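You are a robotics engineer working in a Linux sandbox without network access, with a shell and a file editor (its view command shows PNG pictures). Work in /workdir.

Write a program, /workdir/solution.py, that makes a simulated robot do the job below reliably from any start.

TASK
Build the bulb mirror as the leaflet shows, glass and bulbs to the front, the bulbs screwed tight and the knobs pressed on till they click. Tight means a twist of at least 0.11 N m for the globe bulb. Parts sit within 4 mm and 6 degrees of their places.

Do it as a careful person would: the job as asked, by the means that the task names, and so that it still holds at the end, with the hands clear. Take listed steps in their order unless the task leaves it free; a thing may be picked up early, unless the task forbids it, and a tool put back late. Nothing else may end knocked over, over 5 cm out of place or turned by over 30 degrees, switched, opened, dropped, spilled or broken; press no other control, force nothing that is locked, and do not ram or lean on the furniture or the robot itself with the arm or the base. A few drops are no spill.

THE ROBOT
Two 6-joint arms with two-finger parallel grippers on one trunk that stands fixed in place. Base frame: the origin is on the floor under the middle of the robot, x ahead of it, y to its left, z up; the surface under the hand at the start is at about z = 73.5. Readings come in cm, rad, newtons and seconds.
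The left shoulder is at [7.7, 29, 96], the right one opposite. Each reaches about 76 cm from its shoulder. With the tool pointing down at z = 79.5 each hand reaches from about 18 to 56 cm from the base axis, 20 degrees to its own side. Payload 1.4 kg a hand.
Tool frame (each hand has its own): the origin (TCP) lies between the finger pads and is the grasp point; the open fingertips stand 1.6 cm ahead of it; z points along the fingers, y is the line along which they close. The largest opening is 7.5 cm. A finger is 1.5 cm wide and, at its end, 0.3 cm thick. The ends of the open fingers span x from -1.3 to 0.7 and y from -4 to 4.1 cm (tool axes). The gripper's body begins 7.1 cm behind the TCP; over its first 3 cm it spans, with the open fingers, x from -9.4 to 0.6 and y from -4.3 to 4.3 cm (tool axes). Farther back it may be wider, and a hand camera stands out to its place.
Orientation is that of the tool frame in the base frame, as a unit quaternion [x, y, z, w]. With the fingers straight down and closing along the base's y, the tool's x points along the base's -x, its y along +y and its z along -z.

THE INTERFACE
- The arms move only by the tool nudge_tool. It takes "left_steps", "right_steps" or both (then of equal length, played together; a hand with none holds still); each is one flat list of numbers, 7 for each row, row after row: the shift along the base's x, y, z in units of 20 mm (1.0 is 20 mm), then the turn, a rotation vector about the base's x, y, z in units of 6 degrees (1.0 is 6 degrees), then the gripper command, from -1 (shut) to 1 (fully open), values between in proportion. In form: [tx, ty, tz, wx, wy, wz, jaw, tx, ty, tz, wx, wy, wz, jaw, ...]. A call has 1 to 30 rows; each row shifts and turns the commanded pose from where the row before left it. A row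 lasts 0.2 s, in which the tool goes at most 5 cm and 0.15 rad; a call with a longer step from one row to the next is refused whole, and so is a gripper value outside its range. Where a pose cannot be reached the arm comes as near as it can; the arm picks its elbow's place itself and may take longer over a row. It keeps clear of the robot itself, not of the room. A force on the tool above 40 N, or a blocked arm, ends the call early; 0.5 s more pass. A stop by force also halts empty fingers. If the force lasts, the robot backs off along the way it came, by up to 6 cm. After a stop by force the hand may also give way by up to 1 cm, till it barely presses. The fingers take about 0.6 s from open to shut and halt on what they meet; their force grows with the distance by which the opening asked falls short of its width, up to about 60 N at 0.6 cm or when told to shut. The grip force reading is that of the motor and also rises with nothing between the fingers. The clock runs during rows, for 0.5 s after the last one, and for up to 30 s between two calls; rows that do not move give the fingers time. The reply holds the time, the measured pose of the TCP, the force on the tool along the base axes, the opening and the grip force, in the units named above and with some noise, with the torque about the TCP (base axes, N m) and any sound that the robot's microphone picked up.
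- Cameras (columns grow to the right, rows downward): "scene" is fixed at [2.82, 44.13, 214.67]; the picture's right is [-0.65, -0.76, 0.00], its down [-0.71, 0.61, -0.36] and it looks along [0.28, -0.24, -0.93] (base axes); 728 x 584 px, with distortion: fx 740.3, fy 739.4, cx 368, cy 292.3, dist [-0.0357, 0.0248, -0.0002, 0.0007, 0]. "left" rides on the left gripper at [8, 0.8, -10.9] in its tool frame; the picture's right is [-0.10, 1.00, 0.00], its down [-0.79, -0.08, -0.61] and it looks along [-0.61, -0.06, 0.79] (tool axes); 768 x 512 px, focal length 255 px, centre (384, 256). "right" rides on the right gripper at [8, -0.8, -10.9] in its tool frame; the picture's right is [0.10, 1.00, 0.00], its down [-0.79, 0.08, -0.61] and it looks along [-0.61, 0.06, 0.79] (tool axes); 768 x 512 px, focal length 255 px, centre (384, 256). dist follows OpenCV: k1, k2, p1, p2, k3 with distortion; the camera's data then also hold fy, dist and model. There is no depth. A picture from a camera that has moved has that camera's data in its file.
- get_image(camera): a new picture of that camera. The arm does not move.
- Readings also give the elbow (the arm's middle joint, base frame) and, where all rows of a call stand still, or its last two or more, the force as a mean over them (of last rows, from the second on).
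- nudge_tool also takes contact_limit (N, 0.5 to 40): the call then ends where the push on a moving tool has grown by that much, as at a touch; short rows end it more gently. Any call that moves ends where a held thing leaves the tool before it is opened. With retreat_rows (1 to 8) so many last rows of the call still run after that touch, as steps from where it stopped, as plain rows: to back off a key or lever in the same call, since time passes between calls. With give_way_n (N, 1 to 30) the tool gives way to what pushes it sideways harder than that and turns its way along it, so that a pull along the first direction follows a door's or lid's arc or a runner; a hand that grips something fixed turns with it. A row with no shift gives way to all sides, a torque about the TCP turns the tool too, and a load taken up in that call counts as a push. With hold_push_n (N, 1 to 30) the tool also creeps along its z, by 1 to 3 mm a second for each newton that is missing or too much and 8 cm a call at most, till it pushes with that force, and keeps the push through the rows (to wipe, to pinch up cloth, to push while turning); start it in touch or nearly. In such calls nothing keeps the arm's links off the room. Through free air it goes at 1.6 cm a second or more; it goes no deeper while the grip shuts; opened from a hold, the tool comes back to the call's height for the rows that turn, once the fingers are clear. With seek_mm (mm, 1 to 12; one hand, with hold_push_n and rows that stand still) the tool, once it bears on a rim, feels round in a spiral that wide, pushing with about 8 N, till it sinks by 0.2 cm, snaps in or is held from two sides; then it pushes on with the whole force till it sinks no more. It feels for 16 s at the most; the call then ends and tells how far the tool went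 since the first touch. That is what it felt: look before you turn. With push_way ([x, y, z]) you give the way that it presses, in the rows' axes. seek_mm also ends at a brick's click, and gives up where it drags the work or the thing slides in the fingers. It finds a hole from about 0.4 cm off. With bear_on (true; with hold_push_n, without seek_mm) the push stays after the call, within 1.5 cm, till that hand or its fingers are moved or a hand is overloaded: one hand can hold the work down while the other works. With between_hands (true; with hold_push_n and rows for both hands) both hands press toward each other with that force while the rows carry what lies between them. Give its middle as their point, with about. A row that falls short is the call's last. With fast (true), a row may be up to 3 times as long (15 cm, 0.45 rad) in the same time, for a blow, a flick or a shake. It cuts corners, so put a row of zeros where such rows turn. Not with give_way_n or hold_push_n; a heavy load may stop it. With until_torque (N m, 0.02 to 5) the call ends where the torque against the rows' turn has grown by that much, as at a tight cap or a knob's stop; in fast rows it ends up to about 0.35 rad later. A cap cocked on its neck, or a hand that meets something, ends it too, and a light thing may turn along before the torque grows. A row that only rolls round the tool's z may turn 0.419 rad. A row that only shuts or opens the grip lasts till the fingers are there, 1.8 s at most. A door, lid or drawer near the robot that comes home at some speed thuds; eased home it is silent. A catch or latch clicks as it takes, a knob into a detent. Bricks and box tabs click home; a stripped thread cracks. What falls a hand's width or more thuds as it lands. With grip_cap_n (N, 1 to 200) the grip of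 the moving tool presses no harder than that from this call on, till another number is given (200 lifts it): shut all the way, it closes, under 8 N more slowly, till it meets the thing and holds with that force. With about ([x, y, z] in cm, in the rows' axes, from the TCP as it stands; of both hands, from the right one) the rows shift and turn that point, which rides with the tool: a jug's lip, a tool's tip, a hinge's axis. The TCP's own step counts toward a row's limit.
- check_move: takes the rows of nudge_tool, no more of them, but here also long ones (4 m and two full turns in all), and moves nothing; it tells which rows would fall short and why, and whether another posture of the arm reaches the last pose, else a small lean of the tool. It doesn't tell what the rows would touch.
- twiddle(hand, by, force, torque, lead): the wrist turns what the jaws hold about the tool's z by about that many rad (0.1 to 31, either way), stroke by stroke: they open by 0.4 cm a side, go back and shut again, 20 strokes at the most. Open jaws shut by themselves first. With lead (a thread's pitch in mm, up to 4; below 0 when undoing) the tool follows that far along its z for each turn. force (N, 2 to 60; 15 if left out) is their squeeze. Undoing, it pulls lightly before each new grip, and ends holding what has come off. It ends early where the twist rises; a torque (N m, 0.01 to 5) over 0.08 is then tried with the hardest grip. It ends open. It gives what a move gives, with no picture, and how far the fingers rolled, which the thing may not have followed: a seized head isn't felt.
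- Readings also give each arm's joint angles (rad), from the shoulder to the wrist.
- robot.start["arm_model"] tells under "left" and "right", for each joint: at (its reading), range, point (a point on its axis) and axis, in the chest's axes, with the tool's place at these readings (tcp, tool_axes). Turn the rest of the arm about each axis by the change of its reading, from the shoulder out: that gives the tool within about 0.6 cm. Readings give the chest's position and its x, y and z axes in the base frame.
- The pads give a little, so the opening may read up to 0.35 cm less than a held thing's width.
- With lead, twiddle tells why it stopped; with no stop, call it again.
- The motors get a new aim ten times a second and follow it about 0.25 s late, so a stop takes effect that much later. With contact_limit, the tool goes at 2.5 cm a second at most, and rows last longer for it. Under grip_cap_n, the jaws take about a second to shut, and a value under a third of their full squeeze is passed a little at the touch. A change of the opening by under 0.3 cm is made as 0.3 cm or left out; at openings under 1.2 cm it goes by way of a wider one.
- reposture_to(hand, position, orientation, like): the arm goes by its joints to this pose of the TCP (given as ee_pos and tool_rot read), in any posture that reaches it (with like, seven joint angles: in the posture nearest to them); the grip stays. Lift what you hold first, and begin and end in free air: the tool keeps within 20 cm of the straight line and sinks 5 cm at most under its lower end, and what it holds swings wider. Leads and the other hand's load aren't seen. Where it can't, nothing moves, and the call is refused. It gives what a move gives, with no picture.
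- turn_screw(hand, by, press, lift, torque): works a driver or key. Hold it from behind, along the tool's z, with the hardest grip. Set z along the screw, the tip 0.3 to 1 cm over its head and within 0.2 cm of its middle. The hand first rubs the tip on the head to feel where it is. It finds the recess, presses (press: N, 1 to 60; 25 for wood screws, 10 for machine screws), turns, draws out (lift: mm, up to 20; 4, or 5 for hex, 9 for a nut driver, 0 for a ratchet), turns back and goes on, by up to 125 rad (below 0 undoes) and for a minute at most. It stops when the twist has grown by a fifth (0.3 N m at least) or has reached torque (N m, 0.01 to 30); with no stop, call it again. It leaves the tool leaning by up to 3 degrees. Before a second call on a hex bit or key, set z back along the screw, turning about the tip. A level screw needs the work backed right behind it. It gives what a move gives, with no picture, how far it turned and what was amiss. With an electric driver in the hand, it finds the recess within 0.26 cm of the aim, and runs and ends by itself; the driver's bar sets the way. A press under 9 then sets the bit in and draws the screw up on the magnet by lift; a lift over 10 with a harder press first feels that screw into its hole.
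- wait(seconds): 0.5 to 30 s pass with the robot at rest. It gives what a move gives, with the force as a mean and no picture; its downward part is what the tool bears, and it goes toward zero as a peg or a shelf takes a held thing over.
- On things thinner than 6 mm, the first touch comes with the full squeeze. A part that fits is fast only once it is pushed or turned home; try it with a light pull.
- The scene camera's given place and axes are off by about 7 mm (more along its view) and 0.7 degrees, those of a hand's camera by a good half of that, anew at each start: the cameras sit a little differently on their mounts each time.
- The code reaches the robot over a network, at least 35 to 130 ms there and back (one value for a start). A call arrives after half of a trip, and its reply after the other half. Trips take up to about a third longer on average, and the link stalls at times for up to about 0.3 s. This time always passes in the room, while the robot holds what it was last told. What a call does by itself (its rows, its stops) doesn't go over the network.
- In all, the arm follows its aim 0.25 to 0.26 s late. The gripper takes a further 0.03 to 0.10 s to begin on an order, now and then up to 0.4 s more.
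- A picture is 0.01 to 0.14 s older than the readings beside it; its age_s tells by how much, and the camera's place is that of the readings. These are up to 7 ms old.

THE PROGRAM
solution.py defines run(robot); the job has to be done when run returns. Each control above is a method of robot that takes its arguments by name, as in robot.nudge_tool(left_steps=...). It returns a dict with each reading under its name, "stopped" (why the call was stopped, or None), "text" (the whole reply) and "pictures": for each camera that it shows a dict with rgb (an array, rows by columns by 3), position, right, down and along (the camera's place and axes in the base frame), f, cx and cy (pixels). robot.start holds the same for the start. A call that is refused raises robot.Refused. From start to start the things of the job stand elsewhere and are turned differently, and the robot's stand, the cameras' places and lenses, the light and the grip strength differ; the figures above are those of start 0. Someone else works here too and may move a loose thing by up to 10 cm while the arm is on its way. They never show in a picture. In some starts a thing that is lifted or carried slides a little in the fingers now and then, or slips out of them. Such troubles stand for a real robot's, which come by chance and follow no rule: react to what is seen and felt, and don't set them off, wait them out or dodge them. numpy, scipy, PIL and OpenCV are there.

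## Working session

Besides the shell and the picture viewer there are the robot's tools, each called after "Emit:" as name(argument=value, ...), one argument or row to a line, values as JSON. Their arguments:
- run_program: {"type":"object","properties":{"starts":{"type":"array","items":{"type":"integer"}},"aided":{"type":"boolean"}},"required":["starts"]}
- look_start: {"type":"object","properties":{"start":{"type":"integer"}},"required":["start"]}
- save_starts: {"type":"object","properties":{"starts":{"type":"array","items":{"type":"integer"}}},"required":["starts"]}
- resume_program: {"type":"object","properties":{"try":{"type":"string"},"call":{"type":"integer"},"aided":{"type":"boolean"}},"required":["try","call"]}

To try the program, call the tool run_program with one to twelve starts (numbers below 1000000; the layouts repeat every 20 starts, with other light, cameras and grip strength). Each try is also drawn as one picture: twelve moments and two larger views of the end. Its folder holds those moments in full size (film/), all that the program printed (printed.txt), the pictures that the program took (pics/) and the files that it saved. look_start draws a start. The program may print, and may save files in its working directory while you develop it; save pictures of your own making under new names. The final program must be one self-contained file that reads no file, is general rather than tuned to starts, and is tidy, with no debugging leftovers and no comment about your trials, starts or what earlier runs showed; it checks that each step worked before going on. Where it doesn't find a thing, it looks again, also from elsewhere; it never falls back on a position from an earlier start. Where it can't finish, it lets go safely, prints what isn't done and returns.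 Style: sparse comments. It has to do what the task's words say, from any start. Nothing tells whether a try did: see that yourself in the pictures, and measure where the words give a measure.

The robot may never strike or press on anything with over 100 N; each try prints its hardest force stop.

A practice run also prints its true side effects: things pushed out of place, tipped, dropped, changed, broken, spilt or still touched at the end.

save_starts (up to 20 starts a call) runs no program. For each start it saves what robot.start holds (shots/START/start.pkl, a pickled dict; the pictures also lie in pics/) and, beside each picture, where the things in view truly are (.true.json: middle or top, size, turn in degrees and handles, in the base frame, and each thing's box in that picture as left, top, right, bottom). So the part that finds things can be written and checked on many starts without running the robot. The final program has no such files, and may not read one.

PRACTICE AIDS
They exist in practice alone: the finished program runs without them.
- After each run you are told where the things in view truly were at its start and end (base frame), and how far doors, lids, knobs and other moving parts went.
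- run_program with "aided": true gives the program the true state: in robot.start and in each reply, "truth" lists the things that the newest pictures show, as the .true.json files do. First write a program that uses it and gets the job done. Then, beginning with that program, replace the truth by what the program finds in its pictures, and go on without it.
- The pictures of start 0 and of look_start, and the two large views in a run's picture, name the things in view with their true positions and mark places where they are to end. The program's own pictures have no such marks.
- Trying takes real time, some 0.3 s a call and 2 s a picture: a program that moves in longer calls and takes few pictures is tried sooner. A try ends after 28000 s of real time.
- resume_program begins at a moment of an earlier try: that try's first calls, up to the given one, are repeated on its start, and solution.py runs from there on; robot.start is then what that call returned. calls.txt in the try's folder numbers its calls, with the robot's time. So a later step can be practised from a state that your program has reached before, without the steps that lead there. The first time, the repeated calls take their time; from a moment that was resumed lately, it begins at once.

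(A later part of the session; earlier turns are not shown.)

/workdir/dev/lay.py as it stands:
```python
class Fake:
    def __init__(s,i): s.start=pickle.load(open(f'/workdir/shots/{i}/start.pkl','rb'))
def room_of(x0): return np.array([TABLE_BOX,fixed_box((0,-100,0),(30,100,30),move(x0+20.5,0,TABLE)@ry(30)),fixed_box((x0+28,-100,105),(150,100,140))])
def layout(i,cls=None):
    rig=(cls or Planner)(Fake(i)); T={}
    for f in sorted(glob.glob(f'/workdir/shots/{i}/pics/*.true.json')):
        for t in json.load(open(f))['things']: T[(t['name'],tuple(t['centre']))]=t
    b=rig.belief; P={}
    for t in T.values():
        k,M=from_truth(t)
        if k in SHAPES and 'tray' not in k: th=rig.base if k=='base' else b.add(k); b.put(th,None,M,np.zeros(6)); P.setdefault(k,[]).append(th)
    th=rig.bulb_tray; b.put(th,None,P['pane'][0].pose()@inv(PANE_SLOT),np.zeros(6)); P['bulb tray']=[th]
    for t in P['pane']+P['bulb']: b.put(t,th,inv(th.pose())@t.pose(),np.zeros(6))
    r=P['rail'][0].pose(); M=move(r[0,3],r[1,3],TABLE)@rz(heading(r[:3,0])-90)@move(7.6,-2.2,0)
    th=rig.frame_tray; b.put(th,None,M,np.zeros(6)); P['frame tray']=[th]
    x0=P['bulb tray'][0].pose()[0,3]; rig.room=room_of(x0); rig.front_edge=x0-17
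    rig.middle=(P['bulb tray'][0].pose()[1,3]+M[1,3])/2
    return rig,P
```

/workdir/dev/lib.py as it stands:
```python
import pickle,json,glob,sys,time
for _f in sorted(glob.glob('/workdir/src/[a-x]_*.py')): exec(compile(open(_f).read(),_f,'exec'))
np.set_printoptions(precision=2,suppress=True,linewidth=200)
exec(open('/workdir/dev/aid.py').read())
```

```bash
cd /workdir && cat src/j_fit.py src/i_hands.py
```

```text
# ---------------------------------------------------------------- fitting parts

ROCKING = 1.3


def stroke_of(ease):
    """The turn of a bulb at which its strokes begin and their span in degrees, off the joints' limits if possible."""
    for least, enough in ((1.45, 9), (1.2, 7), (0, 0)):
        length, end = longest_run(ease > least)
        if length >= enough:
            return end - max(length - 11, 0) // 2, 15 * min(length - 1, 10)


class Fitter(Hands):
    """Puts held parts into their seats."""

    def jostle(self, tipped=0.0):
        """Allows for the mirror having shifted a little under the hand, and for its frame rocking by some degrees."""
        parts, lean = [t for t in self.mirror() if t is not self.base], spread(0, (tipped, 0, 0))
        self.belief.loosen(self.base, spread((0.08, 0.08, 0), (0, 0, 0.4)))
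        self.belief.loosen(self.base, lean / 4, self.base.local @ move(0, 6, 0))
        self.belief.loosen_together([t for t in parts if t.kind != 'knob'], lean, move(0, POCKET_Y, 2))
        for thing in parts:
            self.belief.loosen(thing, spread((0.02, 0.02, 0.01), 0.1))

    def orient(self, arm, seat, thing):
        """Picks the best of the alike ways for a held part to sit; gives the degrees that a bulb can then be turned."""
        ease = self.rate_seat(arm, seat, grasp=inv(thing.local))[:, 0]
        if ease.max() < 0:
            ease = self.rate_seat(arm, seat)[:, norm((seat.how.grasps - inv(thing.local)).reshape(-1, 16)).argmin()]
        start, span = stroke_of(ease) if thing.kind == 'bulb' else (ease.argmax(), 0)
        if ease.max() < 0 or thing.kind == 'bulb' and span < 45:
            raise NoPlan(f'the {thing.kind} cannot be fitted as it is held')
        self.belief.respin(thing, inv(seat.how.twins[start]))
        return span

    def cap_seen(self, bulb):
        """Whether the newest picture shows the neck and cap of a bulb where they are believed to be."""
        found = self.belief.match(self.view, bulb, -1.7)
        self.note('cap', found and round(found.score, 2), found and round(found.surprise, 1), bulb.local[:3, 2] / DEG)
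        return bool(found and found.score > 0.38 and found.surprise < 3)

    def show(self, arm, bulb):
        """Rolls a bulb before the other hand's camera, to see how it leans in the fingers."""
        viewer, rng, count = self.other(arm), self.belief.rng, 700
        poses = tool(rng.uniform((26, -10, 92), (42, 14, 108), (count, 3)), -arm.side * rng.uniform(10, 70, count),
                     rng.uniform(20, 80, count), rng.uniform(-180, 180, count))
        q = arm.solve(poses[:, None] @ bulb.local @ rz([-55, 0, 55]) @ inv(bulb.local))
        q = q[joint_room(q).min(1) > 10]
        free = self.clearance(arm, q, self.obstacles(arm, other_arm=False), load=(bulb, bulb.local))
        q = q[free.reshape(-1, 3).min(1) > 3.5]
        for rolls in q[np.argsort(abs(q[:, 0] - arm.q).max(1) + rng.normal(0, 0.15, len(q)))[:4]]:
            self.travel(arm, arm.pose(rolls[0]))
            neck, axis = around(bulb.pose(), 2, (-5, -2.5)), bulb.pose()[:3, 2]
            if not self.watch(viewer, neck, rolls, (11, 17), lambda u: -4 * abs(u @ axis + 0.15)):
                continue
            self.belief.loosen(bulb, spread(0.06, (8, 8, 8)), EYE)
            shown = []
            for roll in rolls:
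                if shown:
                    self.go(arm, roll)
                shown.append(self.spot(viewer, bulb) and self.cap_seen(bulb))
            if shown[-1] and sum(shown) > 1:
                return
        raise Failed('the cap of a bulb cannot be seen')

    def line_up(self, arm, seat, thing):
        """Holds a part just clear of its seat and squares it up in the pictures of both hands; gives the onlooker."""
        how, viewer = seat.how, self.other(arm)
        host = seat.hosts[0].thing if seat.hosts else self.base
        slipped = spread((0.06, 0.01, 0.06), (0.2, 1, 0.2))

        def at(height):
            return self.seat_pose(seat) @ move(0, 0, how.stroke + height)

        self.travel(arm, at(2.0) @ inv(thing.local))
        self.belief.loosen(thing, slipped, EYE)
        self.spot(arm, thing)
        seen = self.mirror_seen()
        sweep = arm.solve(at(np.linspace(-how.stroke, 2, 4)) @ inv(thing.local))
        sweep = [*sweep, arm.solve(at(-how.stroke) @ inv(thing.local) @ move(0, 0, -4))]
        if thing.kind == 'bulb':
            sweep += list(arm.solve(at(0) @ rz(-np.arange(30, 151, 30)) @ inv(thing.local)))
        sweep = [q for q in sweep if joint_room(q) > 0]
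        keys = how.keys if thing.kind in ('pane', 'rail') else how.keys.mean(0)[None]
        self.carry_to(arm, thing, at(1.2))
        for key in keys[np.argsort(-norm(apply(at(0), keys) - viewer.shoulder[:3, 3]))]:
            R = at(0)[:3, :3]
            doubt = R.T @ self.belief.doubt(thing, host, apply(at(0), key)) @ R
            weak = R[:, :2] @ np.linalg.eigh(doubt[:2, :2])[1][:, 1]
            slope = 0.5 if thing.kind in ('post', 'pane') else 0.15
            points = around(at(0) @ move(key), 1.5 if thing.kind == 'bulb' else 2.2, (0.2, 1.6))
            watching = any(self.watch(viewer, points, sweep, near,
                                      lambda u: -2.5 * abs(u @ R[:, 2] - slope) - 1.5 * abs(u @ weak))
                           for near in ((13, 28), (26, 38)))
            if watching:
                self.spot(viewer, thing)
                seen = self.mirror_seen() or seen
            self.note('seen', arm, thing, self.seat_pose(seat))
        if not seen:
            raise Lost(self.base)
        if not watching:
            self.make_way(viewer, sweep)
            self.travel(arm, at(2.0) @ inv(thing.local))
        self.carry_to(arm, thing, at(0.7))
        self.look(arm)
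        if watching:
            self.spot(viewer, thing)
        for _ in range(4):
            self.carry_to(arm, thing, at(0.3))
            self.note('near', arm, thing, self.seat_pose(seat))
            if self.miss(thing, self.seat_pose(seat))[0] < (0.13 if thing.kind in SMALL else 0.1):
                break
        return viewer if watching else arm

    def swing(self, arm, hub, degrees, feed=0.0, **options):
        """Turns the hand about a hub's z, following the thread; gives the degrees made."""
        arm.anchor()
        before, a = arm.pose(), np.linspace(0, degrees, int(abs(degrees) / 2) + 2)[1:]
        advance = move(0, 0, a / 360 * PITCH - feed * np.minimum(abs(a) / 15, 1))
        self.trace(arm, hub @ rz(a) @ advance @ inv(hub) @ before, **options)
        return abs(difference(arm.pose(), before)[3:] @ hub[:3, 2]) / DEG

    def hub(self, seat, bulb):
        return frame(self.seat_pose(seat)[:3, :3], bulb.pose()[:3, 3])

    def set_back(self, seat):
        """How far the play of the posts in the base has let a socket go back."""
        return np.mean([post.thing.local[1, 2] for post in self.seats[:2]]) * (seat.local[2, 3] - 1.5)

    def look_again(self, arm, viewer):
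        self.jostle(ROCKING)
        for eye in dict.fromkeys((arm, viewer)):
            self.look(eye)

    def plumb(self, arm, seat):
        """Stands the frame upright by the bulb in the hand."""
        shift, base = self.set_back(seat) - 0.07, self.base.pose()
        if abs(shift) > 0.2:
            undo = move(0, POCKET_Y, 1.5) @ rx(shift / (seat.local[2, 3] - 1.5) / DEG) @ move(0, -POCKET_Y, -1.5)
            goal, rest = move(-base[:3, 1] * shift) @ arm.pose(), arm.force
            for _ in range(4):
                self.step(arm, goal)
                left = np.sign(shift) * (arm.pose() - goal)[:3, 3] @ base[:3, 1]
                self.note('plumb', round(shift, 2), round(left, 2), round((arm.force - rest) @ base[:3, 1], 1))
                if left < 0.12 or abs((arm.force - rest) @ base[:3, 1]) > 6:
                    break
            for thing in self.mirror():
                if thing.kind not in ('base', 'knob'):
                    thing.local = undo @ thing.local

    def feed(self, arm, bulb, goal, floor):
        """Moves a bulb into its socket until it resists; gives the heights and pushes on the way."""
        rest, felt = arm.force, []
        arm.brace()
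        for _ in range(12):
            height = self.miss(bulb, goal)[1]
            moved = self.carry_to(arm, bulb, goal @ move(0, 0, max(height - 0.35, floor - 0.1)))
            felt.append((self.miss(bulb, goal)[1], (arm.force - rest) @ goal[:3, 2]))
            self.note('press', arm, bulb, goal, felt[-1][1])
            if not moved or felt[-1][0] < floor or felt[-1][1] > 2.8:
                break
        return felt

    def start_thread(self, arm, seat, bulb, viewer, span):
        """Feeds a bulb up to the thread and gives it a first stroke; gives its degrees and whether all went well."""
        start, goal, rest = TURNS * PITCH, self.seat_pose(seat), arm.force
        floor = start - 0.5 + min(self.set_back(seat), 0)
        felt = self.feed(arm, bulb, goal, floor)
        if felt[-1][0] > start + 0.22 or sum(height > start + 0.22 and push > 2.2 for height, push in felt) > 1:
            self.relax(arm)
            return 0, False
        hub, angle = self.hub(seat, bulb), 0
        for degrees in (25, span - 25):
            slack = (arm.force - rest) @ hub[:3, 2] < 2.5 and self.miss(bulb, goal)[1] > floor + 0.25
            angle += self.swing(arm, hub, -degrees, 0.25 * slack, speed=2.5, until_torque=0.3)
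            self.note('first', arm, bulb, goal, angle, slack)
            if self.reply['stopped']:
                break
        if angle < 40:
            return angle, False
        arm.anchor()
        self.line(arm, move(hub[:3, 2] * np.clip(arm.force @ hub[:3, 2] / 12, 0, 0.35)) @ arm.pose())
        self.belief.loosen(bulb, spread((0.08, 0.02, 0.08), (2.5, 2.5, 0)), bulb.local)
        self.look_again(arm, viewer)
        self.note('started', arm, bulb, self.seat_pose(seat))
        aside, height = self.miss(bulb, self.seat_pose(seat))
        return angle, aside < 0.6 and height < start + 0.1

    def unscrew(self, arm, seat, bulb, degrees):
        """Turns a bulb back and tells whether it then comes out under a light pull."""
        hub = self.hub(seat, bulb)
        self.swing(arm, hub, degrees + 10, speed=2.5)
        arm.anchor()
        start = arm.pose()
        self.line(arm, move(hub[:3, 2] * 1.4) @ start, 0.5, rest=2)
        self.note('pulled', arm.force @ hub[:3, :3])
        if arm.force @ hub[:3, 2] > -4.5:
            return True
        self.line(arm, start, 0.5)
        self.swing(arm, hub, -degrees - 10, speed=2.5, until_torque=0.3)
        return False

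    def has_caught(self, arm, seat, bulb, viewer):
        """Whether a bulb that has just been let go stays straight."""
        self.jostle(ROCKING)
        self.belief.loosen(bulb, spread((0, 0, 0.15), (5, 5, 0)), bulb.local @ PIVOT)
        seen = [self.sighted(self.look(eye), bulb) for eye in dict.fromkeys((arm, viewer))]
        sag = norm(apply(inv(self.seat_pose(seat)), bulb.pose()[:3, 3])[:2])
        self.note('released', arm, bulb, self.seat_pose(seat), sag * 10)
        return any(seen) and sag < 0.3

    def screw_in(self, arm, seat, bulb, viewer, span):
        """Starts a bulb in its thread and tightens it; gives False, holding it, if it never caught."""
        angle, started = self.start_thread(arm, seat, bulb, viewer, span)
        if not started and (not angle or self.unscrew(arm, seat, bulb, angle)):
            return False
        self.plumb(arm, seat)
        grasp, seat.turned = frame(inv(bulb.local)[:3, :3], np.zeros(3)), angle
        for sure in (False, True):
            self.fix(seat, bulb, (TURNS - angle / 360) * PITCH)
            self.grip(arm, 2 * BULB_RADIUS + 1.0)
            if sure or self.has_caught(arm, seat, bulb, viewer):
                break
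            self.step(arm, frame(arm.pose()[:3, :3], bulb.pose()[:3, 3]))
            self.clasp(arm, bulb, 2 * BULB_RADIUS)
            seat.thing = None
            if self.unscrew(arm, seat, bulb, angle):
                return False
        self.tighten(arm, seat, viewer, grasp, span)
        return True

    def swing_back(self, arm, seat, grasp, careful):
        """Rolls the open fingers back round a bulb, up to a stroke's start; gives the degrees that they fall short."""
        bulb, hub = seat.thing, self.hub(seat, seat.thing)
        now = heading((inv(hub) @ arm.pose() @ inv(grasp))[:3, 0])
        angles = np.linspace(now, 0, int(abs(now) / 2) + 3)[1:]
        free = joint_room(arm.solve(hub @ rz(angles) @ grasp)) > 1.5
        angles = angles[free.argmax():][:max(leading(free[free.argmax():]), 1)]
        arm.anchor()
        self.trace(arm, hub @ rz(angles) @ grasp, 3.6)
        if careful or norm(arm.force) > 4:
            self.sighted(self.look(arm), bulb, [(bulb, spread(0.15, 0.2))])
        goal = self.hub(seat, bulb) @ rz(angles[-1]) @ grasp
        if norm(difference(goal, arm.pose())[:3]) > 0.17:
            self.step(arm, goal)
        return -angles[-1]

    def tighten(self, arm, seat, viewer, grasp, span):
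        """Turns a bulb, from open fingers, until its twist has stopped several strokes running."""
        bulb, stops = seat.thing, 0
        for stroke in range(26):
            reach = span - self.swing_back(arm, seat, grasp, stroke < 2)
            if reach < 25:
                raise NoPlan('the hand has no room to turn a bulb')
            squeeze = GRIP['bulb'] + (12 if seat.turned > 270 * TURNS else 0)
            if abs(self.grip(arm, 0, grip_cap_n=squeeze) - 2 * BULB_RADIUS) > 0.6:
                raise Lost(bulb)
            hub, feed = self.hub(seat, bulb), 0.2 * (stroke == 0 or seat.turned > 420 * TURNS)
            angle = self.swing(arm, hub, -reach, feed, speed=1.5 if stops else 3.2, until_torque=0.2 + 0.04 * stops)
            self.note('stroke', stroke, round(angle), round(seat.turned + angle), not self.reply['stopped'], arm.force @ hub[:3, :3], arm.gap)
            bulb.local = bulb.local @ move(0, 0, -min(angle, max(360 * TURNS - seat.turned, 0)) / 360 * PITCH)
            seat.turned += angle
            stops = 0 if not self.reply['stopped'] else stops + 1 if angle < 45 else 1
            if stops >= (2 if seat.turned > 320 * TURNS else 4):
                self.look_again(arm, viewer)
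                return self.plumb(arm, seat)
            self.grip(arm, 2 * BULB_RADIUS + 1.0)
        raise Failed('a bulb does not get tight')

    def resume(self, seat):
        """Takes hold of a bulb again that was left part of the way in, and tightens it."""
        options = [(arm, grasp, *stroke_of(ease)) for arm in self.free_arms()
                   for grasp, ease in zip(seat.how.grasps, self.rate_seat(arm, seat).T)]
        arm, grasp, start, span = max(options, key=lambda option: option[3] - 90 * abs(option[1][0, 2]))
        if span < 45:
            return False
        bulb, grasp = seat.thing, seat.how.twins[start] @ grasp
        self.close_in(arm, bulb, inv(bulb.pose()) @ self.hub(seat, bulb) @ grasp, 2 * BULB_RADIUS + 1.2)
< truncated lines 282-505 >
...      return self.clearance(arm, arm.solve(aim([0, 2])), boxes).min()

        self.grip(arm, opening)
        planned = min(room(), 0)
        self.travel(arm, aim(4))
        rest = arm.force
        for back in (4, 2.4):
            expected = aim()
            if not self.spot(arm, thing) and back == 4:
                raise Lost(thing)
            change = norm(difference(aim(), expected) * (1, 1, 1, 6, 6, 6))
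            if change > 0.6 and room() < planned - 0.15:
                raise Failed(f'the {thing.kind} has been moved')
            if not joint_room(arm.solve(aim())) > -0.5:
                raise Blocked(f'the {thing.kind} lies out of the {arm.name} arm\'s reach')
            if change > 0.6:
                (self.travel if change > 1.5 and back == 4 else self.step)(arm, aim(back))
            self.reach_in(arm, thing, aim(2.4 * (back == 4)), rest)
        if norm(difference(aim(), arm.pose())[:3]) > 0.15:
            self.reach_in(arm, thing, aim(), rest)

    def reach_in(self, arm, thing, T, rest):
        """A step toward a thing, taken back where the fingers come down on something."""
        self.step(arm, T)
        self.note('reach', thing.kind, arm.force - rest)
        if self.reply['stopped'] or norm(arm.force - rest) > 10:
            arm.anchor()
            self.line(arm, arm.pose() @ move(0, 0, -3.5))
            for near in self.loose(*HANDLING):
                if norm(apply(near.pose(), centre_of(near)) - T[:3, 3]) < 12:
                    self.belief.loosen(near, spread((0.4, 0.4, 0.03), (0.2, 0.2, 3)))
            raise Lost(thing)

    def clasp(self, arm, thing, width):
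        """Shuts the fingers on a part."""
        if not max(width - 0.5, 0.08) < self.grip(arm, 0, grip_cap_n=GRIP[thing.kind]) < width + 0.35:
            self.let_go(arm, max(width, arm.gap))
            raise Lost(thing)
        local = centred(inv(arm.pose()) @ pick_pose(thing), thing)
        self.belief.put(thing, arm, local, spread((0.12, 0.04, 0.12), (0.6, 2, 0.6)), EYE)

    def seize(self, arm, thing, index):
        how = HANDLING[thing.kind]
        grasp, width, spare = how.grasps[index], how.widths[index], spare_for(thing)
        boxes = self.obstacles(arm, [thing], other_arm=False)
        cramped = self.clearance(arm, arm.solve(pick_pose(thing) @ grasp), boxes, width + spare)[0] < 0
        self.close_in(arm, thing, grasp, width + (0.9 if cramped and not in_slot(thing) else spare))
        self.note('grasp', arm, thing, pick_pose(thing) @ grasp)
        self.clasp(arm, thing, width)

    def pick(self, arm, thing, index):
        for alike in self.loose(thing.kind) * (thing.kind in RATTLE):
            self.belief.loosen(*rattled(alike))
        self.belief.respin(thing, HANDLING[thing.kind].twins[rate_picks(self, arm, thing)[:, index].argmax()])
        holder = move(thing.local[:3, 3]) if in_slot(thing) else inv(self.bulb_tray.pose()) @ thing.pose()
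        self.seize(arm, thing, index)
        thing.origin = self.bulb_tray.pose() @ holder if thing.kind in RATTLE else thing.pose()
        arm.anchor()
        self.line(arm, move(Z * LIFT) @ arm.pose(), 0.8)
        self.spot(arm, thing)

    def let_go(self, arm, width, back=3.5):
        self.grip(arm, width + 0.9)
        arm.anchor()
        self.line(arm, arm.pose() @ move(0, 0, -back), 1.0)
        self.step_clear(arm, 0.7)

    def step_clear(self, arm, berth):
        """Draws an empty hand up or back until nothing is near it or between its fingers."""
        up, back = np.array([(0, 0), (0, 1.5), (1.5, 0), (0, 3), (3, 0), (2, 2), (0, 5), (5, 0), (4, 4), (8, 2)]).T
        ends = move(up[:, None] * Z) @ arm.pose() @ move(0, 0, -back)
        q, boxes = arm.solve(ends), self.obstacles(arm)
        free = np.minimum(self.clearance(arm, q, boxes, 0), self.clearance(arm, q, boxes))
        passing = self.clearance(arm, (q + arm.q) / 2, boxes)
        best = np.where(passing >= min(passing[0], 1) - 0.1, np.minimum(free, berth), -9).argmax()
        if free[best] > free[0] + 0.2:
            arm.anchor()
            self.line(arm, ends[best])

    def hand_over(self, arm, thing, merit):
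        """The other hand fetches a part and passes it to this one; gives this hand's grasp."""
        how, giver = HANDLING[thing.kind], self.other(arm)
        i, j, meeting = self.plan_handover(thing, arm, merit, rate_picks(self, giver, thing).max(0) - how.costs)
        self.pick(giver, thing, i)
        self.travel(giver, meeting @ inv(thing.local))
        self.spot(giver, thing)
        self.seize(arm, thing, j)
        self.let_go(giver, how.widths[i], 4)
        self.spot(arm, thing)
        return j

    def put_down(self, arm, thing, pose):
        """Lowers a part until it stands, and lets go."""
        self.travel(arm, move(Z * 2.5) @ pose @ inv(thing.local))
        self.spot(arm, thing)
        self.step(arm, move(Z * 0.9) @ pose @ inv(thing.local))
        arm.brace()
        rest = arm.force[2]
        for height in np.arange(0.5, -0.9, -0.3):
            self.step(arm, move(Z * height) @ pose @ inv(thing.local))
            if arm.force[2] - rest > 2.5:
                break
        self.relax(arm)
        self.belief.put(thing, None, move(*thing.pose()[:2, 3], pose[2, 3]) @ frame(pose[:3, :3], np.zeros(3)),
                        spread((0.4, 0.4, 0.05), (0.3, 0.3, 2)))
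        self.let_go(arm, arm.gap + 0.2)

    def relay(self, arm, thing, merit=None, avoid=()):
        carries = rate_picks(self, arm, thing).max(0) - HANDLING[thing.kind].costs
        index, pose = self.plan_relay(thing, arm, carries, merit, avoid)
        self.pick(arm, thing, index)
        self.put_down(arm, thing, pose)

    def fetch(self, arm, thing, merit):
        """Gets a part into a grasp of merit; gives that grasp's index."""
        for _ in range(3):
            ease = rate_picks(self, arm, thing).max(0)
            score = merit + np.where(ease > 0, ease / 2, -20)
            if score.max() > (max(merit.max() - 0.5, -2) if thing.kind in SMALL else -2):
                break
            if thing.kind not in SMALL:
                return self.hand_over(arm, thing, merit)
            try:
                self.relay(arm, thing, merit)
            except NoPlan:
                break
        if score.max() < -2:
            raise NoPlan(f'the {thing.kind} cannot be gripped as it has to be')
        self.pick(arm, thing, score.argmax())
        return score.argmax()

    def look_over(self, arm, thing, near=(16, 28)):
        """Takes a good look at a thing from somewhere else."""
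        probes = thing.shape.probes
        points = apply(thing.pose(), probes[:: len(probes) // 20 + 1, :3])
        self.watch(arm, np.vstack([points + Z * (0.3 + probes[0, 3]), around(move(points.mean(0)), 2.5, [1.5])]),
                   near=near, rate=lambda u: u[:, 2] + 0.3 * self.belief.rng.normal(size=len(u)))
        return self.spot(arm, thing)

    def haul(self, arm, thing, way):
        """Slides what the hand grips along the table, making up for the arm's give; tells whether the grip held."""
        arm.brace()
        hold, rest, width = inv(thing.pose()) @ arm.pose(), arm.force[2], arm.gap
        for poses in np.array_split(way, len(way) // 5 + 1) + [way[-1:]] * 4:
            left = difference(way[-1], thing.pose())
            if norm(left[:2]) < 0.35 and abs(left[5]) < 1.5 * DEG or norm(arm.force) > 24:
                break
            lift = move(Z * np.clip((arm.force[2] - rest + 1) / 25, -0.15, 0.3))
            arm.anchor()
            moved = self.trace(arm, lift @ poses @ inv(level(thing.pose())) @ arm.pose(), 1.2)
            self.note('haul', left, arm.force, arm.torque, arm.gap)
            if arm.gap < width / 2:
                return False
            thing.local = level(arm.pose() @ inv(hold))
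            if not moved:
                break
        self.relax(arm)
        thing.local = level(arm.pose() @ inv(hold))
        return True

    def unsettle(self, arm, thing, shift, degrees):
        """Takes the base or a tray to be only about where the hand has slid it."""
        self.belief.put(thing, None, thing.local, spread((0, 0, 0.05), 0.2))
        self.belief.loosen(thing, spread((shift, shift, 0), (0, 0, degrees)), move(arm.pose()[:3, 3]))

    def drag(self, thing, way):
        """Slides the bare base or a tray along the table, as far along the way as one grip allows."""
        handles, width = (wall_handles(), WALL) if thing is self.base else (rim_handles(), RIM)
        arm, handle, count = self.choose_handle(thing, way, *handles, width + 1.2)
        if count < min(4, len(way)):
            raise NoPlan(f'no hand can move the {thing.kind}')
        self.note('drag', arm.name, count, len(way))
        self.make_way(self.other(arm), arm.solve(way[:count:4] @ handle))
        self.close_in(arm, thing, handle, width + 1.3)
        if not max(width - 0.55, 0.05) < self.grip(arm, 0, grip_cap_n=55) < width + 0.45:
            self.let_go(arm, width + 0.3)
            raise Lost(thing)
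        doubt = 1 if self.haul(arm, thing, way[1:count]) else 3
        self.unsettle(arm, thing, 0.5 * doubt, 4 * doubt)
        self.let_go(arm, width + 0.3, 4)
        if not self.spot(arm, thing) and not self.look_over(arm, thing, (22, 32)):
            raise Lost(thing)

    def shove(self, k, length):
        """Pushes the base, with what stands on it, low down with the shut fingertips."""
        arm, handle, count = self.rate_push(level(self.base.pose()), k, length)
        self.note('shove', arm.name, PUSH_PLACES[k][:2, 3], k % 3, count)
        self.make_way(self.other(arm), arm.solve(self.base.pose() @ PUSH_ARCS[k, :count + 1:3] @ handle))
        self.close_in(arm, self.base, handle, 0)
        way = level(self.base.pose()) @ PUSH_ARCS[k, :count + 1]
        poses, tip = way @ PUSH_PLACES[k] @ move(0.2, 0, 0) @ inv(PUSH_PLACES[k] @ STANDOFF) @ handle, (-0.3, 0, 1.6)
        arm.brace()
        rest, force = arm.force[2], 6.5 * (way[0] @ PUSH_PLACES[k])[:3, 0]
        made = -1
        for _ in range(count // 3 + 4):
            part = poses[made + 1:made + 5]
            ramp = np.minimum(np.arange(len(part)) / 2 + 0.5, 1)[:, None]
            arm.anchor()
            moved = self.trace(arm, part, 1.0, ramp * arm.flex(force, tip), contact_limit=18)
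            force = Z * 0.8 * (arm.force[2] - rest)
            made = norm((apply(poses, tip) - apply(arm.pose(), tip))[:, :2]).argmin()
            self.note('push', made, apply(arm.pose(), tip)[2] - TABLE, arm.force)
            if not moved or made == count or norm(arm.force) > 21:
                break
        self.base.local = way[made]
        self.note('guess', planar(self.base.local) * (1, 1, 3.5))
        self.unsettle(arm, self.base, 0.4 + 0.02 * made, 1.5 + 0.25 * made)
        self.relax(arm)
        off = move(-(self.base.local @ PUSH_PLACES[k])[:3, 0]) @ arm.pose()
        self.trace(arm, np.concatenate([between(arm.pose(), off), between(off, off @ move(0, 0, -3.5))]))
        self.look(arm)
        if not self.look_over(arm, self.base, (22, 32)):
            raise Lost(self.base)
        self.note('truly', planar(self.base.local) * (1, 1, 3.5))

    def miss(self, thing, goal):
        """How far a held part's leading points lie beside their way home, and how far above home."""
        keys = HANDLING[thing.kind].keys
        offsets = apply(inv(goal) @ thing.pose(), keys) - keys
        return norm(offsets[:, :2]).max(), offsets[:, 2].mean()

    def carry_to(self, arm, thing, T, **options):
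        tip = apply(thing.local, HANDLING[thing.kind].keys.mean(0))
        return self.step(arm, T @ inv(thing.local), tip, 0.25 if thing.kind in ('pane', 'rail') else 0.6, **options)

    def press(self, arm, thing, goal, viewer):
        """Feeds a part home, wriggling it where it catches."""
        stroke, axis = HANDLING[thing.kind].stroke, goal[:3, 2]
        rest, wriggles, deep, self.sounds = arm.force, 0, False, []
        arm.brace()
        for _ in range(40):
            height = self.miss(thing, goal)[1]
            stride = 0.35 if height > stroke - 0.9 else np.clip(height - 0.5, 0.3, 2.5)
            moved = self.carry_to(arm, thing, goal @ move(0, 0, height - stride))
            (aside, left), push = self.miss(thing, goal), min(arm.force @ axis + 1, (arm.force - rest) @ axis)
            self.note('press', arm, thing, goal, push)
            if self.heard('snap', 'click') or not moved or left < -1.0:
                return
            if push > 4.5 or push > 1.2 and height - left < 0.3 * stride:
                if thing.kind == 'knob' and left < 0.6:
                    if aside < 0.85:
                        self.bear_down(arm, thing, axis, rest, 31)
                    return
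                if deep and left < 0.3:
                    return
                self.wriggle(arm, thing, goal)
                self.note('wriggled', arm, thing, goal)
                wriggles, deep = wriggles + 1, left < 0.3
                if deep and self.miss(thing, goal)[1] < max(left, 0) + 0.2 or wriggles > 4:
                    return
                if thing.kind == 'pane':
                    self.belief.loosen(thing, spread((0.1, 0.01, 0.1), (0.2, 2, 0.2)), EYE)
                    for eye in dict.fromkeys((arm, viewer)):
                        self.spot(eye, thing)

    def wriggle(self, arm, thing, goal):
        """Bears straight on a part, where it stands highest, and stirs its leading points one after the other."""
        keys = apply(thing.local, HANDLING[thing.kind].keys)
        middle, heights = keys.mean(0), apply(inv(goal) @ arm.pose(), keys)[:, 2]
        bearing = arm.flex(-5 * goal[:3, 2], middle + (keys[heights.argmax()] - middle) * min(np.ptp(heights), 0.6))
        stirs = [arm.flex((goal @ rz(60 * k))[:3, 0] * min(0.5 + 0.4 * k, 3, 30 / norm(keys[0])),
                          0.3 * middle + 0.7 * keys[k // 7 % len(keys)]) for k in range(14)]
        arm.anchor()
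        upright = arm.solve(goal @ move(0, 0, self.miss(thing, goal)[1]) @ inv(thing.local))
        self.send(arm, upright + arm.strain() + bearing + np.vstack([np.zeros((2, 6)), stirs, np.zeros((2, 6))]))
        arm.anchor()
        self.follow(arm, subdivide(arm.q, arm.q + 0.8 * arm.strain())[1:], 1.0)
        arm.brace()

    def bear_down(self, arm, thing, axis, rest, limit):
        """Builds up a straight push on a part until it clicks."""
        for _ in range(12):
            force = arm.force - rest
            change = 0.7 * (force - axis * (force @ axis)) - axis * min(6, limit + 1 - force @ axis)
            arm.anchor()
            moved = self.follow(arm, subdivide(arm.q, arm.q + arm.flex(change, thing.local[:3, 3]))[1:], 0.7, rest=2)
            self.note('bear', thing.pose()[:3, 3].round(2), arm.force - rest)
            if self.heard('snap', 'click') or not moved or (arm.force - rest) @ axis > limit:
                break
```

```bash
cd /workdir && cat src/g_grasp.py; cat dev/common.py; cat dev/plan0.py
```

```text
# ---------------------------------------------------------------- grasps and seats

class Handling:
    """How one kind of part is held, and how it slides down its z to get home."""

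    def __init__(self, kind, grasps, costs, widths, firm, twins, stroke, keys):
        body = hand_spheres(0)
        clear = room_for(grasps, body[body[:, 3] > 1.5], Thing(kind).boxes()) > 0.2
        self.grasps, self.costs, self.twins, self.stroke = grasps[clear], costs[clear], twins, stroke
        self.widths, self.firm = (np.broadcast_to(values, len(grasps))[clear] for values in (widths, firm))
        self.keys, self.width, self.pairs = np.array(keys, float), np.max(widths), None

    def pairings(self):
        """Which grasps (rows) leave room for a second hand to come into which others (columns)."""
        if self.pairs is None:
            first, second = hand_spheres(self.width), hand_spheres(self.width + 2)
            count = len(self.grasps)
            centres = placed(self.grasps, first).reshape(-1, 3)
            reach = np.tile(first[:, 3], count)[:, None] + second[:, 3]
            self.pairs = np.zeros((count, count), bool)
            for j in np.flatnonzero(self.firm):
                gaps = [cdist(centres, spot) - reach for spot in placed(self.grasps[j] @ move(0, 0, [0, -3]), second)]
                self.pairs[:, j] = np.min(gaps, 0).reshape(count, -1).min(1) > 0
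        return self.pairs


def fingertip_depth(tilt, ahead=1.6):
    return ahead * np.cos(tilt * DEG) + 1.0 * abs(np.sin(tilt * DEG))


def handlings():
    spins, table = rz(np.arange(0, 360, 15)), {}
    z, side, tilt, flip = grid((8.5, 10.6, 13), (0, -90, 90, 180), np.arange(-40, 51, 10), (0, 180))
    z, side, tilt, flip = (v[(side == 0) | (z == 10.6)] for v in (z, side, tilt, flip))
    table['post'] = Handling('post', move(0, 0, z) @ rz(90 + side) @ move(-0.5, 0, 0) @ ry(90 + tilt) @ rz(flip),
                             0.12 * abs(z - 10) + abs(tilt - 20) / 100, np.where(side % 180, 3.0, 3.6), True, EYE[None],
                             POCKET_DEPTH, [(-1.8, 0, 0), (1.8, 0, 0)])
    x, edge, tilt, flip = grid((0, -2, 2), (0, -90), np.arange(-40, 41, 10), (0, 180))
    x, edge, tilt, flip = (v[(edge == 0) | (x == 0)] for v in (x, edge, tilt, flip))
    grasps = rx(edge) @ move(x, -fingertip_depth(tilt) - 0.05, 0) @ rz(tilt) @ rx(-90) @ rz(flip)
    table['rail'] = Handling('rail', grasps, 0.15 * abs(x) + abs(tilt) / 60, np.where(edge, 3.0, 3.6), True,
                             ry([0, 180]), STUD_TOP - POST_TOP, [(-POCKET_X, 0, -1.8), (POCKET_X, 0, -1.8)])
    x, depth, tilt, flip = grid(np.arange(-7.5, 8, 2.5), (0.4, 2.0, 3.6), np.arange(-40, 41, 10), (0, 180))
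    table['pane'] = Handling('pane', move(x, 0, PANE_HEIGHT - depth) @ ry(180 + tilt) @ rz(flip),
                             0.1 * abs(x) + abs(tilt) / 150 + depth / 20, 0.4, True, EYE[None], PANE_HEIGHT + 0.1,
                             [(-PANE_WIDTH / 2, 0, 0), (PANE_WIDTH / 2, 0, 0)])
    tilt = np.arange(-30, 31, 10)
    table['bulb'] = Handling('bulb', ry(180 + tilt), abs(tilt) / 25, 4.0, True, spins, THREAD, [(0, 0, -BULB_TIP)])
    high, aside, tilt = grid((0, 1), (0, -0.3, 0.3), np.arange(-50, 41, 10))
    high, aside, tilt = (v[(aside == 0) | (high == 1) & (abs(tilt) < 25)] for v in (high, aside, tilt))
    tips = move(aside, 0, 0.4 + fingertip_depth(tilt, 0.8)) @ ry(180 + tilt) @ move(0.2, 0, -0.8)
    costs = high + abs(aside) + abs(tilt) / 80
    table['knob'] = Handling('knob', move(0, 0, 0.4 * high) @ tips, costs, 2.4, high == 0, spins,
                             SHAFT_TOP - BASE_TOP, [(0, 0, 0)])
    table['finial'] = Handling('finial', move(0, 0, 0.85 * high) @ tips, costs, 2.1, aside == 0, spins,
                               1.3, [(0, 0, 0)])
    return table


def hand_spheres(gap):
    rows = arm_spheres(gap)
    rows = rows[rows[:, 0] == 6]
    return np.c_[rows[:, 1:4], rows[:, 4] + rows[:, 5]]


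def stack(*poses):
    return np.stack(np.broadcast_arrays(*poses), -3)


def longest_run(ok):
    """Along the first axis, the length of the longest cyclic run of True and the index where it ends."""
    runs, run = [], np.zeros(ok.shape[1:], int)
    for row in np.concatenate([ok, ok]):
        run = (run + 1) * row
        runs.append(np.minimum(run, len(ok)))
    return np.max(runs, 0), np.argmax(runs, 0) % len(ok)


THREAD, PITCH, TURNS = 1.3, 0.282, 2
HANDLING = handlings()
SPARE = {'post': 2.0, 'rail': 2.0, 'pane': 2.2, 'bulb': 1.6, 'knob': 1.0, 'finial': 1.0}
LIFT, WALL, RIM, LEAN = 4, 2.25, 0.5, rx(4)


class Seat:
    """A place in the mirror, in the frame of its base; hosts are the seats of the parts that carry it."""

    def __init__(self, kind, local, hosts=()):
        self.kind, self.local, self.hosts, self.how = kind, local, hosts, HANDLING[kind]
        self.thing, self.done, self.turned, self.tried, self.misfits, self.attempts = None, False, 0, [], 0, 0
        self.poses = self.free = None

    def boxes(self):
        return Thing(self.kind).boxes(self.local)

    def approach(self, grasps):
        """Tool poses at, before and behind the seat, for each twin and grasp."""
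        T = self.local @ self.how.twins[:, None] @ grasps
        heights = np.linspace(0, self.how.stroke + 1.8, 2 + int(self.how.stroke / 3))[1:]
        return stack(T, T @ move(0, 0, -3), *[move(self.local[:3, 2] * h) @ T for h in heights])

    def prepare(self, boxes):
        """Finds which twins and grasps keep the hand clear of the mirror."""
        self.poses = self.approach(self.how.grasps)
        self.free = (room_for(self.poses, hand_spheres(self.how.width + 0.8), boxes).min(-1) > 0.1) & self.how.firm

    def merit(self, ease):
        """Merit of each grasp and its best twin, from the ease of each twin (first axis) and grasp."""
        if self.kind != 'bulb':
            return ease.max(0) - self.how.costs, ease.argmax(0)
        length, end = longest_run(ease > 0)
        return np.interp(length, (4, 5, 7, 10), (-9, 0.3, 1.45, 1.85)) - self.how.costs, end


def mirror_seats():
    """The leaflet's steps in their order."""
    foot = BASE_TOP - POCKET_DEPTH
    posts = [Seat('post', move(x, POCKET_Y, foot)) for x in (POCKET_X, -POCKET_X)]
    rail = Seat('rail', move(0, POCKET_Y, foot + POST_TOP + 1.8), posts)
    seats = posts + [Seat('pane', move(0, POCKET_Y + GROOVE_Y, BASE_TOP), posts), rail]
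    seats += [Seat('finial', post.local @ move(0, 0, POST_TOP + 3.6), [post]) for post in posts]
    seats += [Seat('knob', move(x, SHAFT_Y, BASE_TOP)) for x in (-SHAFT_X, SHAFT_X)]
    sockets = [(post, T) for T in SOCKETS['post'] for post in posts[::-1]] + [(rail, T) for T in SOCKETS['rail']]
    seats += [Seat('bulb', host.local @ T @ move(0, 0, BULB_TIP - THREAD), [host]) for host, T in sockets]
    boxes = [Thing('base').boxes(), fixed_box((-50, -50, -9), (50, 50, 0))]
    for seat in seats:
        seat.prepare(np.vstack(boxes))
        boxes.append(seat.boxes())
    return seats


def wall_handles():
    """Tool poses on the walls of the base's empty pockets, and their costs."""
    x, way, tilt, flip = grid((-1, 1), (0, 1), (-20, -10, 0, 10, 20), (0, 180))
    T = move(np.where(way, 13.4 * x, POCKET_X * x), np.where(way, POCKET_Y, 4.85), BASE_TOP + 0.45) @ rz(90 * way)
    return T @ ry(180 + tilt) @ rz(flip) @ move(0.45, 0, 0), abs(tilt) / 40


def rim_handles():
    x, tilt, flip = grid((0, -1.5, 1.5, -3, 3, -5, 5, -7.5, 7.5), (-20, 0, 20), (0, 180))
    T = move(x, -15.8, TRAY_FLOOR + 0.35 + fingertip_depth(tilt)) @ ry(180 + tilt) @ rz(flip) @ move(0.3, 0, 0)
    return T, abs(x) / 5 + abs(tilt) / 40


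def fingertip_handles():
    """Tool poses whose shut fingertips touch a face that looks along -x, low down, and their costs."""
    pitch, lean, roll = grid((12, 25, 38, 50), (0, -20, 20), np.arange(0, 360, 45))
    pitch, lean, roll = (v[(pitch > 30) | (abs(wrap(roll)) > 50)] for v in (pitch, lean, roll))
    reach = abs(np.cos(roll * DEG) * np.cos(pitch * DEG)) + 0.35 * abs(np.sin(roll * DEG))
    T = move(-reach, 0, 1.1 + 0.6 * fingertip_depth(pitch) - 0.96 * np.cos(pitch * DEG)) @ rx(lean)
    return T @ tool((0, 0, 0), 0, pitch, roll) @ move(0.3, 0, -1.6), pitch / 100 + abs(lean) / 60


def pushes(friction_lever=11.0, stride=0.7):
    """Places on the base's sides, with x pointing inward, and the arcs along which a push there slides it."""
    sides = [(x, -6 * k, 90 * k) for k in (1, -1) for x in np.linspace(-12.8, 12.8, 9)]
    sides += [(-14.5 * k, y, 90 - 90 * k) for k in (1, -1) for y in (-4, 0, 4)]
    x, y, yaw = np.repeat(sides, 3, 0).T
    force = rz(yaw + np.tile((0, -10, 10), len(sides)))[:, :3, 0]
    spin = (x * force[:, 1] - y * force[:, 0]) / friction_lever ** 2
    share = stride / norm(force + spin[:, None] * np.c_[-y, x, 0 * x])
    half = rz(spin * share / 2 / DEG)
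    step = half @ move(force * share[:, None]) @ half
    return move(x, y, 0) @ rz(yaw), np.stack([np.linalg.matrix_power(step, k) for k in range(27)], 1)


PUSH_PLACES, PUSH_ARCS = pushes()
STANDOFF = move(-0.9, 0, 0)


def ease_of(room, free=0.6):
    return np.where((room > 3) & (free > 0.1), np.minimum(free, 0.6) + np.minimum(room, 12) / 10, -9)


def comfort(rig, arm, poses, boxes, gap, load=None, wanted=True):
    """How well the arm does at all of these poses (last axis); below 0 where it can't."""
    q = arm.solve(poses)
    room = np.where(wanted, joint_room(q).min(-1), -9)
    free = np.full(room.shape, -9.0)
    free[room > 3] = rig.clearance(arm, q[room > 3], boxes, gap, load).reshape(-1, q.shape[-2]).min(1)
    return ease_of(room, free)


def in_slot(thing):
    return thing.kind == 'pane' and isinstance(thing.parent, Thing) and thing.parent.kind == 'bulb tray'


def pick_pose(thing):
    """Where a thing is gripped; wide fingers sweep the pane toward the robot, within the play of its slot."""
    return thing.parent.pose() @ move(thing.local[:3, 3]) @ LEAN if in_slot(thing) else thing.pose()


def spare_for(thing):
    return 6.0 if in_slot(thing) else SPARE[thing.kind]


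def rate_picks(rig, arm, thing, pose=None, ignore=(), avoid=()):
    """Ease of each twin and grasp of a part where it lies; in a tight corner the fingers may come very close."""
    how, pose = HANDLING[thing.kind], pick_pose(thing) if pose is None else pose
    T = pose @ how.twins[:, None] @ how.grasps
    poses = stack(T, T @ move(0, 0, -2), T @ move(0, 0, -4), move(Z * LIFT) @ T)
    boxes = [rig.obstacles(arm, [thing, *ignore], other_arm=False), *avoid]
    boxes += [thing.boxes(pose)] * (thing.kind != 'pane')
    ease = comfort(rig, arm, poses, np.vstack(boxes), how.width + spare_for(thing))
    for brush in (0.1, 0.25) * (thing.kind != 'pane'):
        if ease.max() < 0:
            ease = np.minimum(comfort(rig, arm, poses, padded(np.vstack(boxes), -brush), how.width + 0.9), 0.3)
    return ease


def vantages(rig, arm, points, boxes, blinds, near, count):
    """Free joint readings from which the arm's camera sees the points, with the share seen and the eye."""
    rng, middle = rig.belief.rng, points.mean(0)
    q = rng.uniform(LOW, HIGH, (count, 6))
    T = rz(heading(middle - arm.shoulder[:3, 3]) + rng.normal(0, 15, count)) @ ry(rng.uniform(-10, 115, count)) \
        @ turn(2, q[:, 4] - np.pi / 2) @ turn(0, q[:, 5]) @ FLANGE @ arm.mount
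    pixel = np.c_[rng.uniform(130, 640, count), rng.uniform(70, 260, count)]
    pixel[:, 1] = np.where(abs(pixel[:, 0] - CENTRE[0]) < 190, 35 + pixel[:, 1] / 2, pixel[:, 1])
    sight = unit(np.c_[(pixel - CENTRE) / FOCAL, np.ones(count)])
    T[:, :3, 3] = middle - (T[:, :3, :3] @ sight[..., None])[..., 0] * rng.uniform(*near, (count, 1))
    q = arm.solve(T @ inv(arm.mount))
    keep = np.flatnonzero((joint_room(q) > 5) & (T[:, 2, 3] > TABLE + 6))[:900]
    thing = rig.held(arm)
    keep = keep[rig.clearance(arm, q[keep], boxes, load=thing and (thing, thing.local)) > 1.4][:250]
    mask, seen = hand_mask(arm.mount, arm.gap), []
    for camera in T[keep]:
        uv, depth = project(camera, points)
        seen.append(((depth > 0) & (sample(mask, uv) == 0)
                     & ~blocked(camera[:3, 3], points, blinds, np.full(len(blinds), -0.1))).mean())
    return q[keep], np.array(seen), T[keep, :3, 3]

class Dev(Builder):
    def look(s,arm,things=None):
        v=super().look(arm,things); snap(s,v)
        print('  look',s.robot.calls,arm.name[0],brief(v.matches))
        return v
    def find(s,v,t,*a):
        ok=super().find(v,t,*a)
        if ok: print('  found',t.kind,t.pose()[:3,3],heading(t.pose()[:3,0]).round(),'again' if a else '')
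        return ok
    def note(s,tag,*w):
        if tag in('lined up','fetched','done','surveyed'): return checkpoint(s,tag)
        if tag=='crash':
            import traceback; return print('Traceback',''.join(traceback.format_exception(w[0]))[-600:]) if not isinstance(w[0],(Failed,Hopeless)) else None
        if tag=='overview': return snap(s,w[0])
        if tag=='trouble':
            s.troubles=getattr(s,'troubles',0)+1
            if s.troubles>getattr(s,'most',40): raise Hopeless('dev: too many troubles')
            import traceback; return print('TROUBLE',s.robot.calls,repr(w[0]),' < '.join(f.name for f in traceback.extract_tb(w[0].__traceback__)[:0:-1]))
        if len(w)<3 or not isinstance(w[1],Thing): return print(tag.upper() if tag in('seat','stand') else tag,*w)
        arm,thing,goal=w[:3]
        if tag=='grasp': d=log6(inv(goal)@arm.pose()); return print(tag,thing.kind,s.robot.calls,d[:3],d[3:]/DEG)
        d=log6(inv(goal)@thing.pose()); key=HANDLING[thing.kind].keys[0]; R=goal[:3,:3]
        sd=np.sqrt(np.diag(R.T@s.belief.doubt(thing,s.base,apply(thing.pose(),key))@R))
        print(tag,s.robot.calls,'d',d[:3],(d[3:]/DEG).round(1),'sd',(sd*10).round(1),'F',arm.force@R,'gap',arm.gap,*['%.1f'%v for v in w[3:]])
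def guarded(f):
    def run(robot):
        try: f(robot)
        except Exception:
            import traceback; print(traceback.format_exc()[-900:])
    return run
exec(open('/workdir/dev/lib.py').read()); exec(open('/workdir/dev/lay.py').read())
f=lambda T:'(%.0f,%.0f|%.0f)'%(*T[:2,3],heading(T[:3,1]))
class Dry(Builder):
    def say(s,w): s.out.append(w)
    def note(s,tag,*w):
        if tag=='stand': s.say('STAND(%.0f,%.0f|%.0f)x%d'%(*w[0],w[1],w[2]))
        if tag=='trouble':
            s.say('TROUBLE[%s]'%w[0]); s.n=getattr(s,'n',0)+1
            if s.n>5: raise Hopeless('many')
    def noise(s,a,b): r=s.rng; return move(*r.normal(0,a,2),0)@rz(r.normal(0,b))
    def drag(s,thing,way):
        handles,width=(wall_handles(),2.25) if thing is s.base else (rim_handles(),0.5)
        arm,h,n=s.choose_handle(thing,way,*handles,width+1.2)
        if n<min(4,len(way)): raise NoPlan('no hand can move the '+thing.kind)
        s.say('%s%s%d/%d'%('d' if thing is s.base else 'tray',arm.name[0],n,len(way))); thing.local=way[n-1]@s.noise(0.25,0.8)
    def shove(s,k,length):
        arm,h,n=s.rate_push(level(s.base.pose()),k,length)
        s.base.local=s.base.local@PUSH_ARCS[k,n]@s.noise(0.25+0.025*n,1+0.12*n); s.say('p%s%d'%(arm.name[0],n)+f(s.base.local))
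    def pick(s,arm,thing,j):
        s.belief.respin(thing,HANDLING[thing.kind].twins[rate_picks(s,arm,thing)[:,j].argmax()]); thing.origin=thing.pose()
        s.belief.put(thing,arm,inv(HANDLING[thing.kind].grasps[j]),np.zeros(6))
    def put_down(s,arm,thing,pose): s.say('relay'); s.belief.put(thing,None,pose,np.zeros(6))
    def hand_over(s,arm,thing,merit):
        how=HANDLING[thing.kind]; i,j,T=s.plan_handover(thing,arm,merit,rate_picks(s,s.other(arm),thing).max(0)-how.costs); s.say('hand'); thing.origin=thing.pose()
        s.belief.put(thing,arm,inv(how.grasps[j]),np.zeros(6))
    def fit(s,arm,seat,thing):
        span=s.orient(arm,seat,thing); s.say(seat.kind[:2]+arm.name[0].upper()+(str(span) if seat.kind=='bulb' else ''))
        s.belief.put(thing,s.base,seat.local,np.zeros(6)); seat.thing=thing; seat.done=True
    def back_off(s): pass
    def inspect(s): pass
def plan(i):
    global s
    t0=time.time(); s,P=layout(i%20,Dry); s.rng=np.random.default_rng(i); s.belief.rng=np.random.default_rng(i); s.out=[f(s.base.pose())]
    s.area=np.array([(s.front_edge-1,s.bulb_tray.pose()[1,3]-24),(s.front_edge+37,s.frame_tray.pose()[1,3]+22)])
    try: s.assemble()
    except Hopeless as e: s.say('HOPELESS')
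    print(i,'%.0fs'%(time.time()-t0),'OK' if all(x.done for x in s.seats) else 'FAIL',' '.join(s.out),flush=True)
if __name__=='__main__':
    for i in map(int,sys.argv[1:]): plan(i)
```

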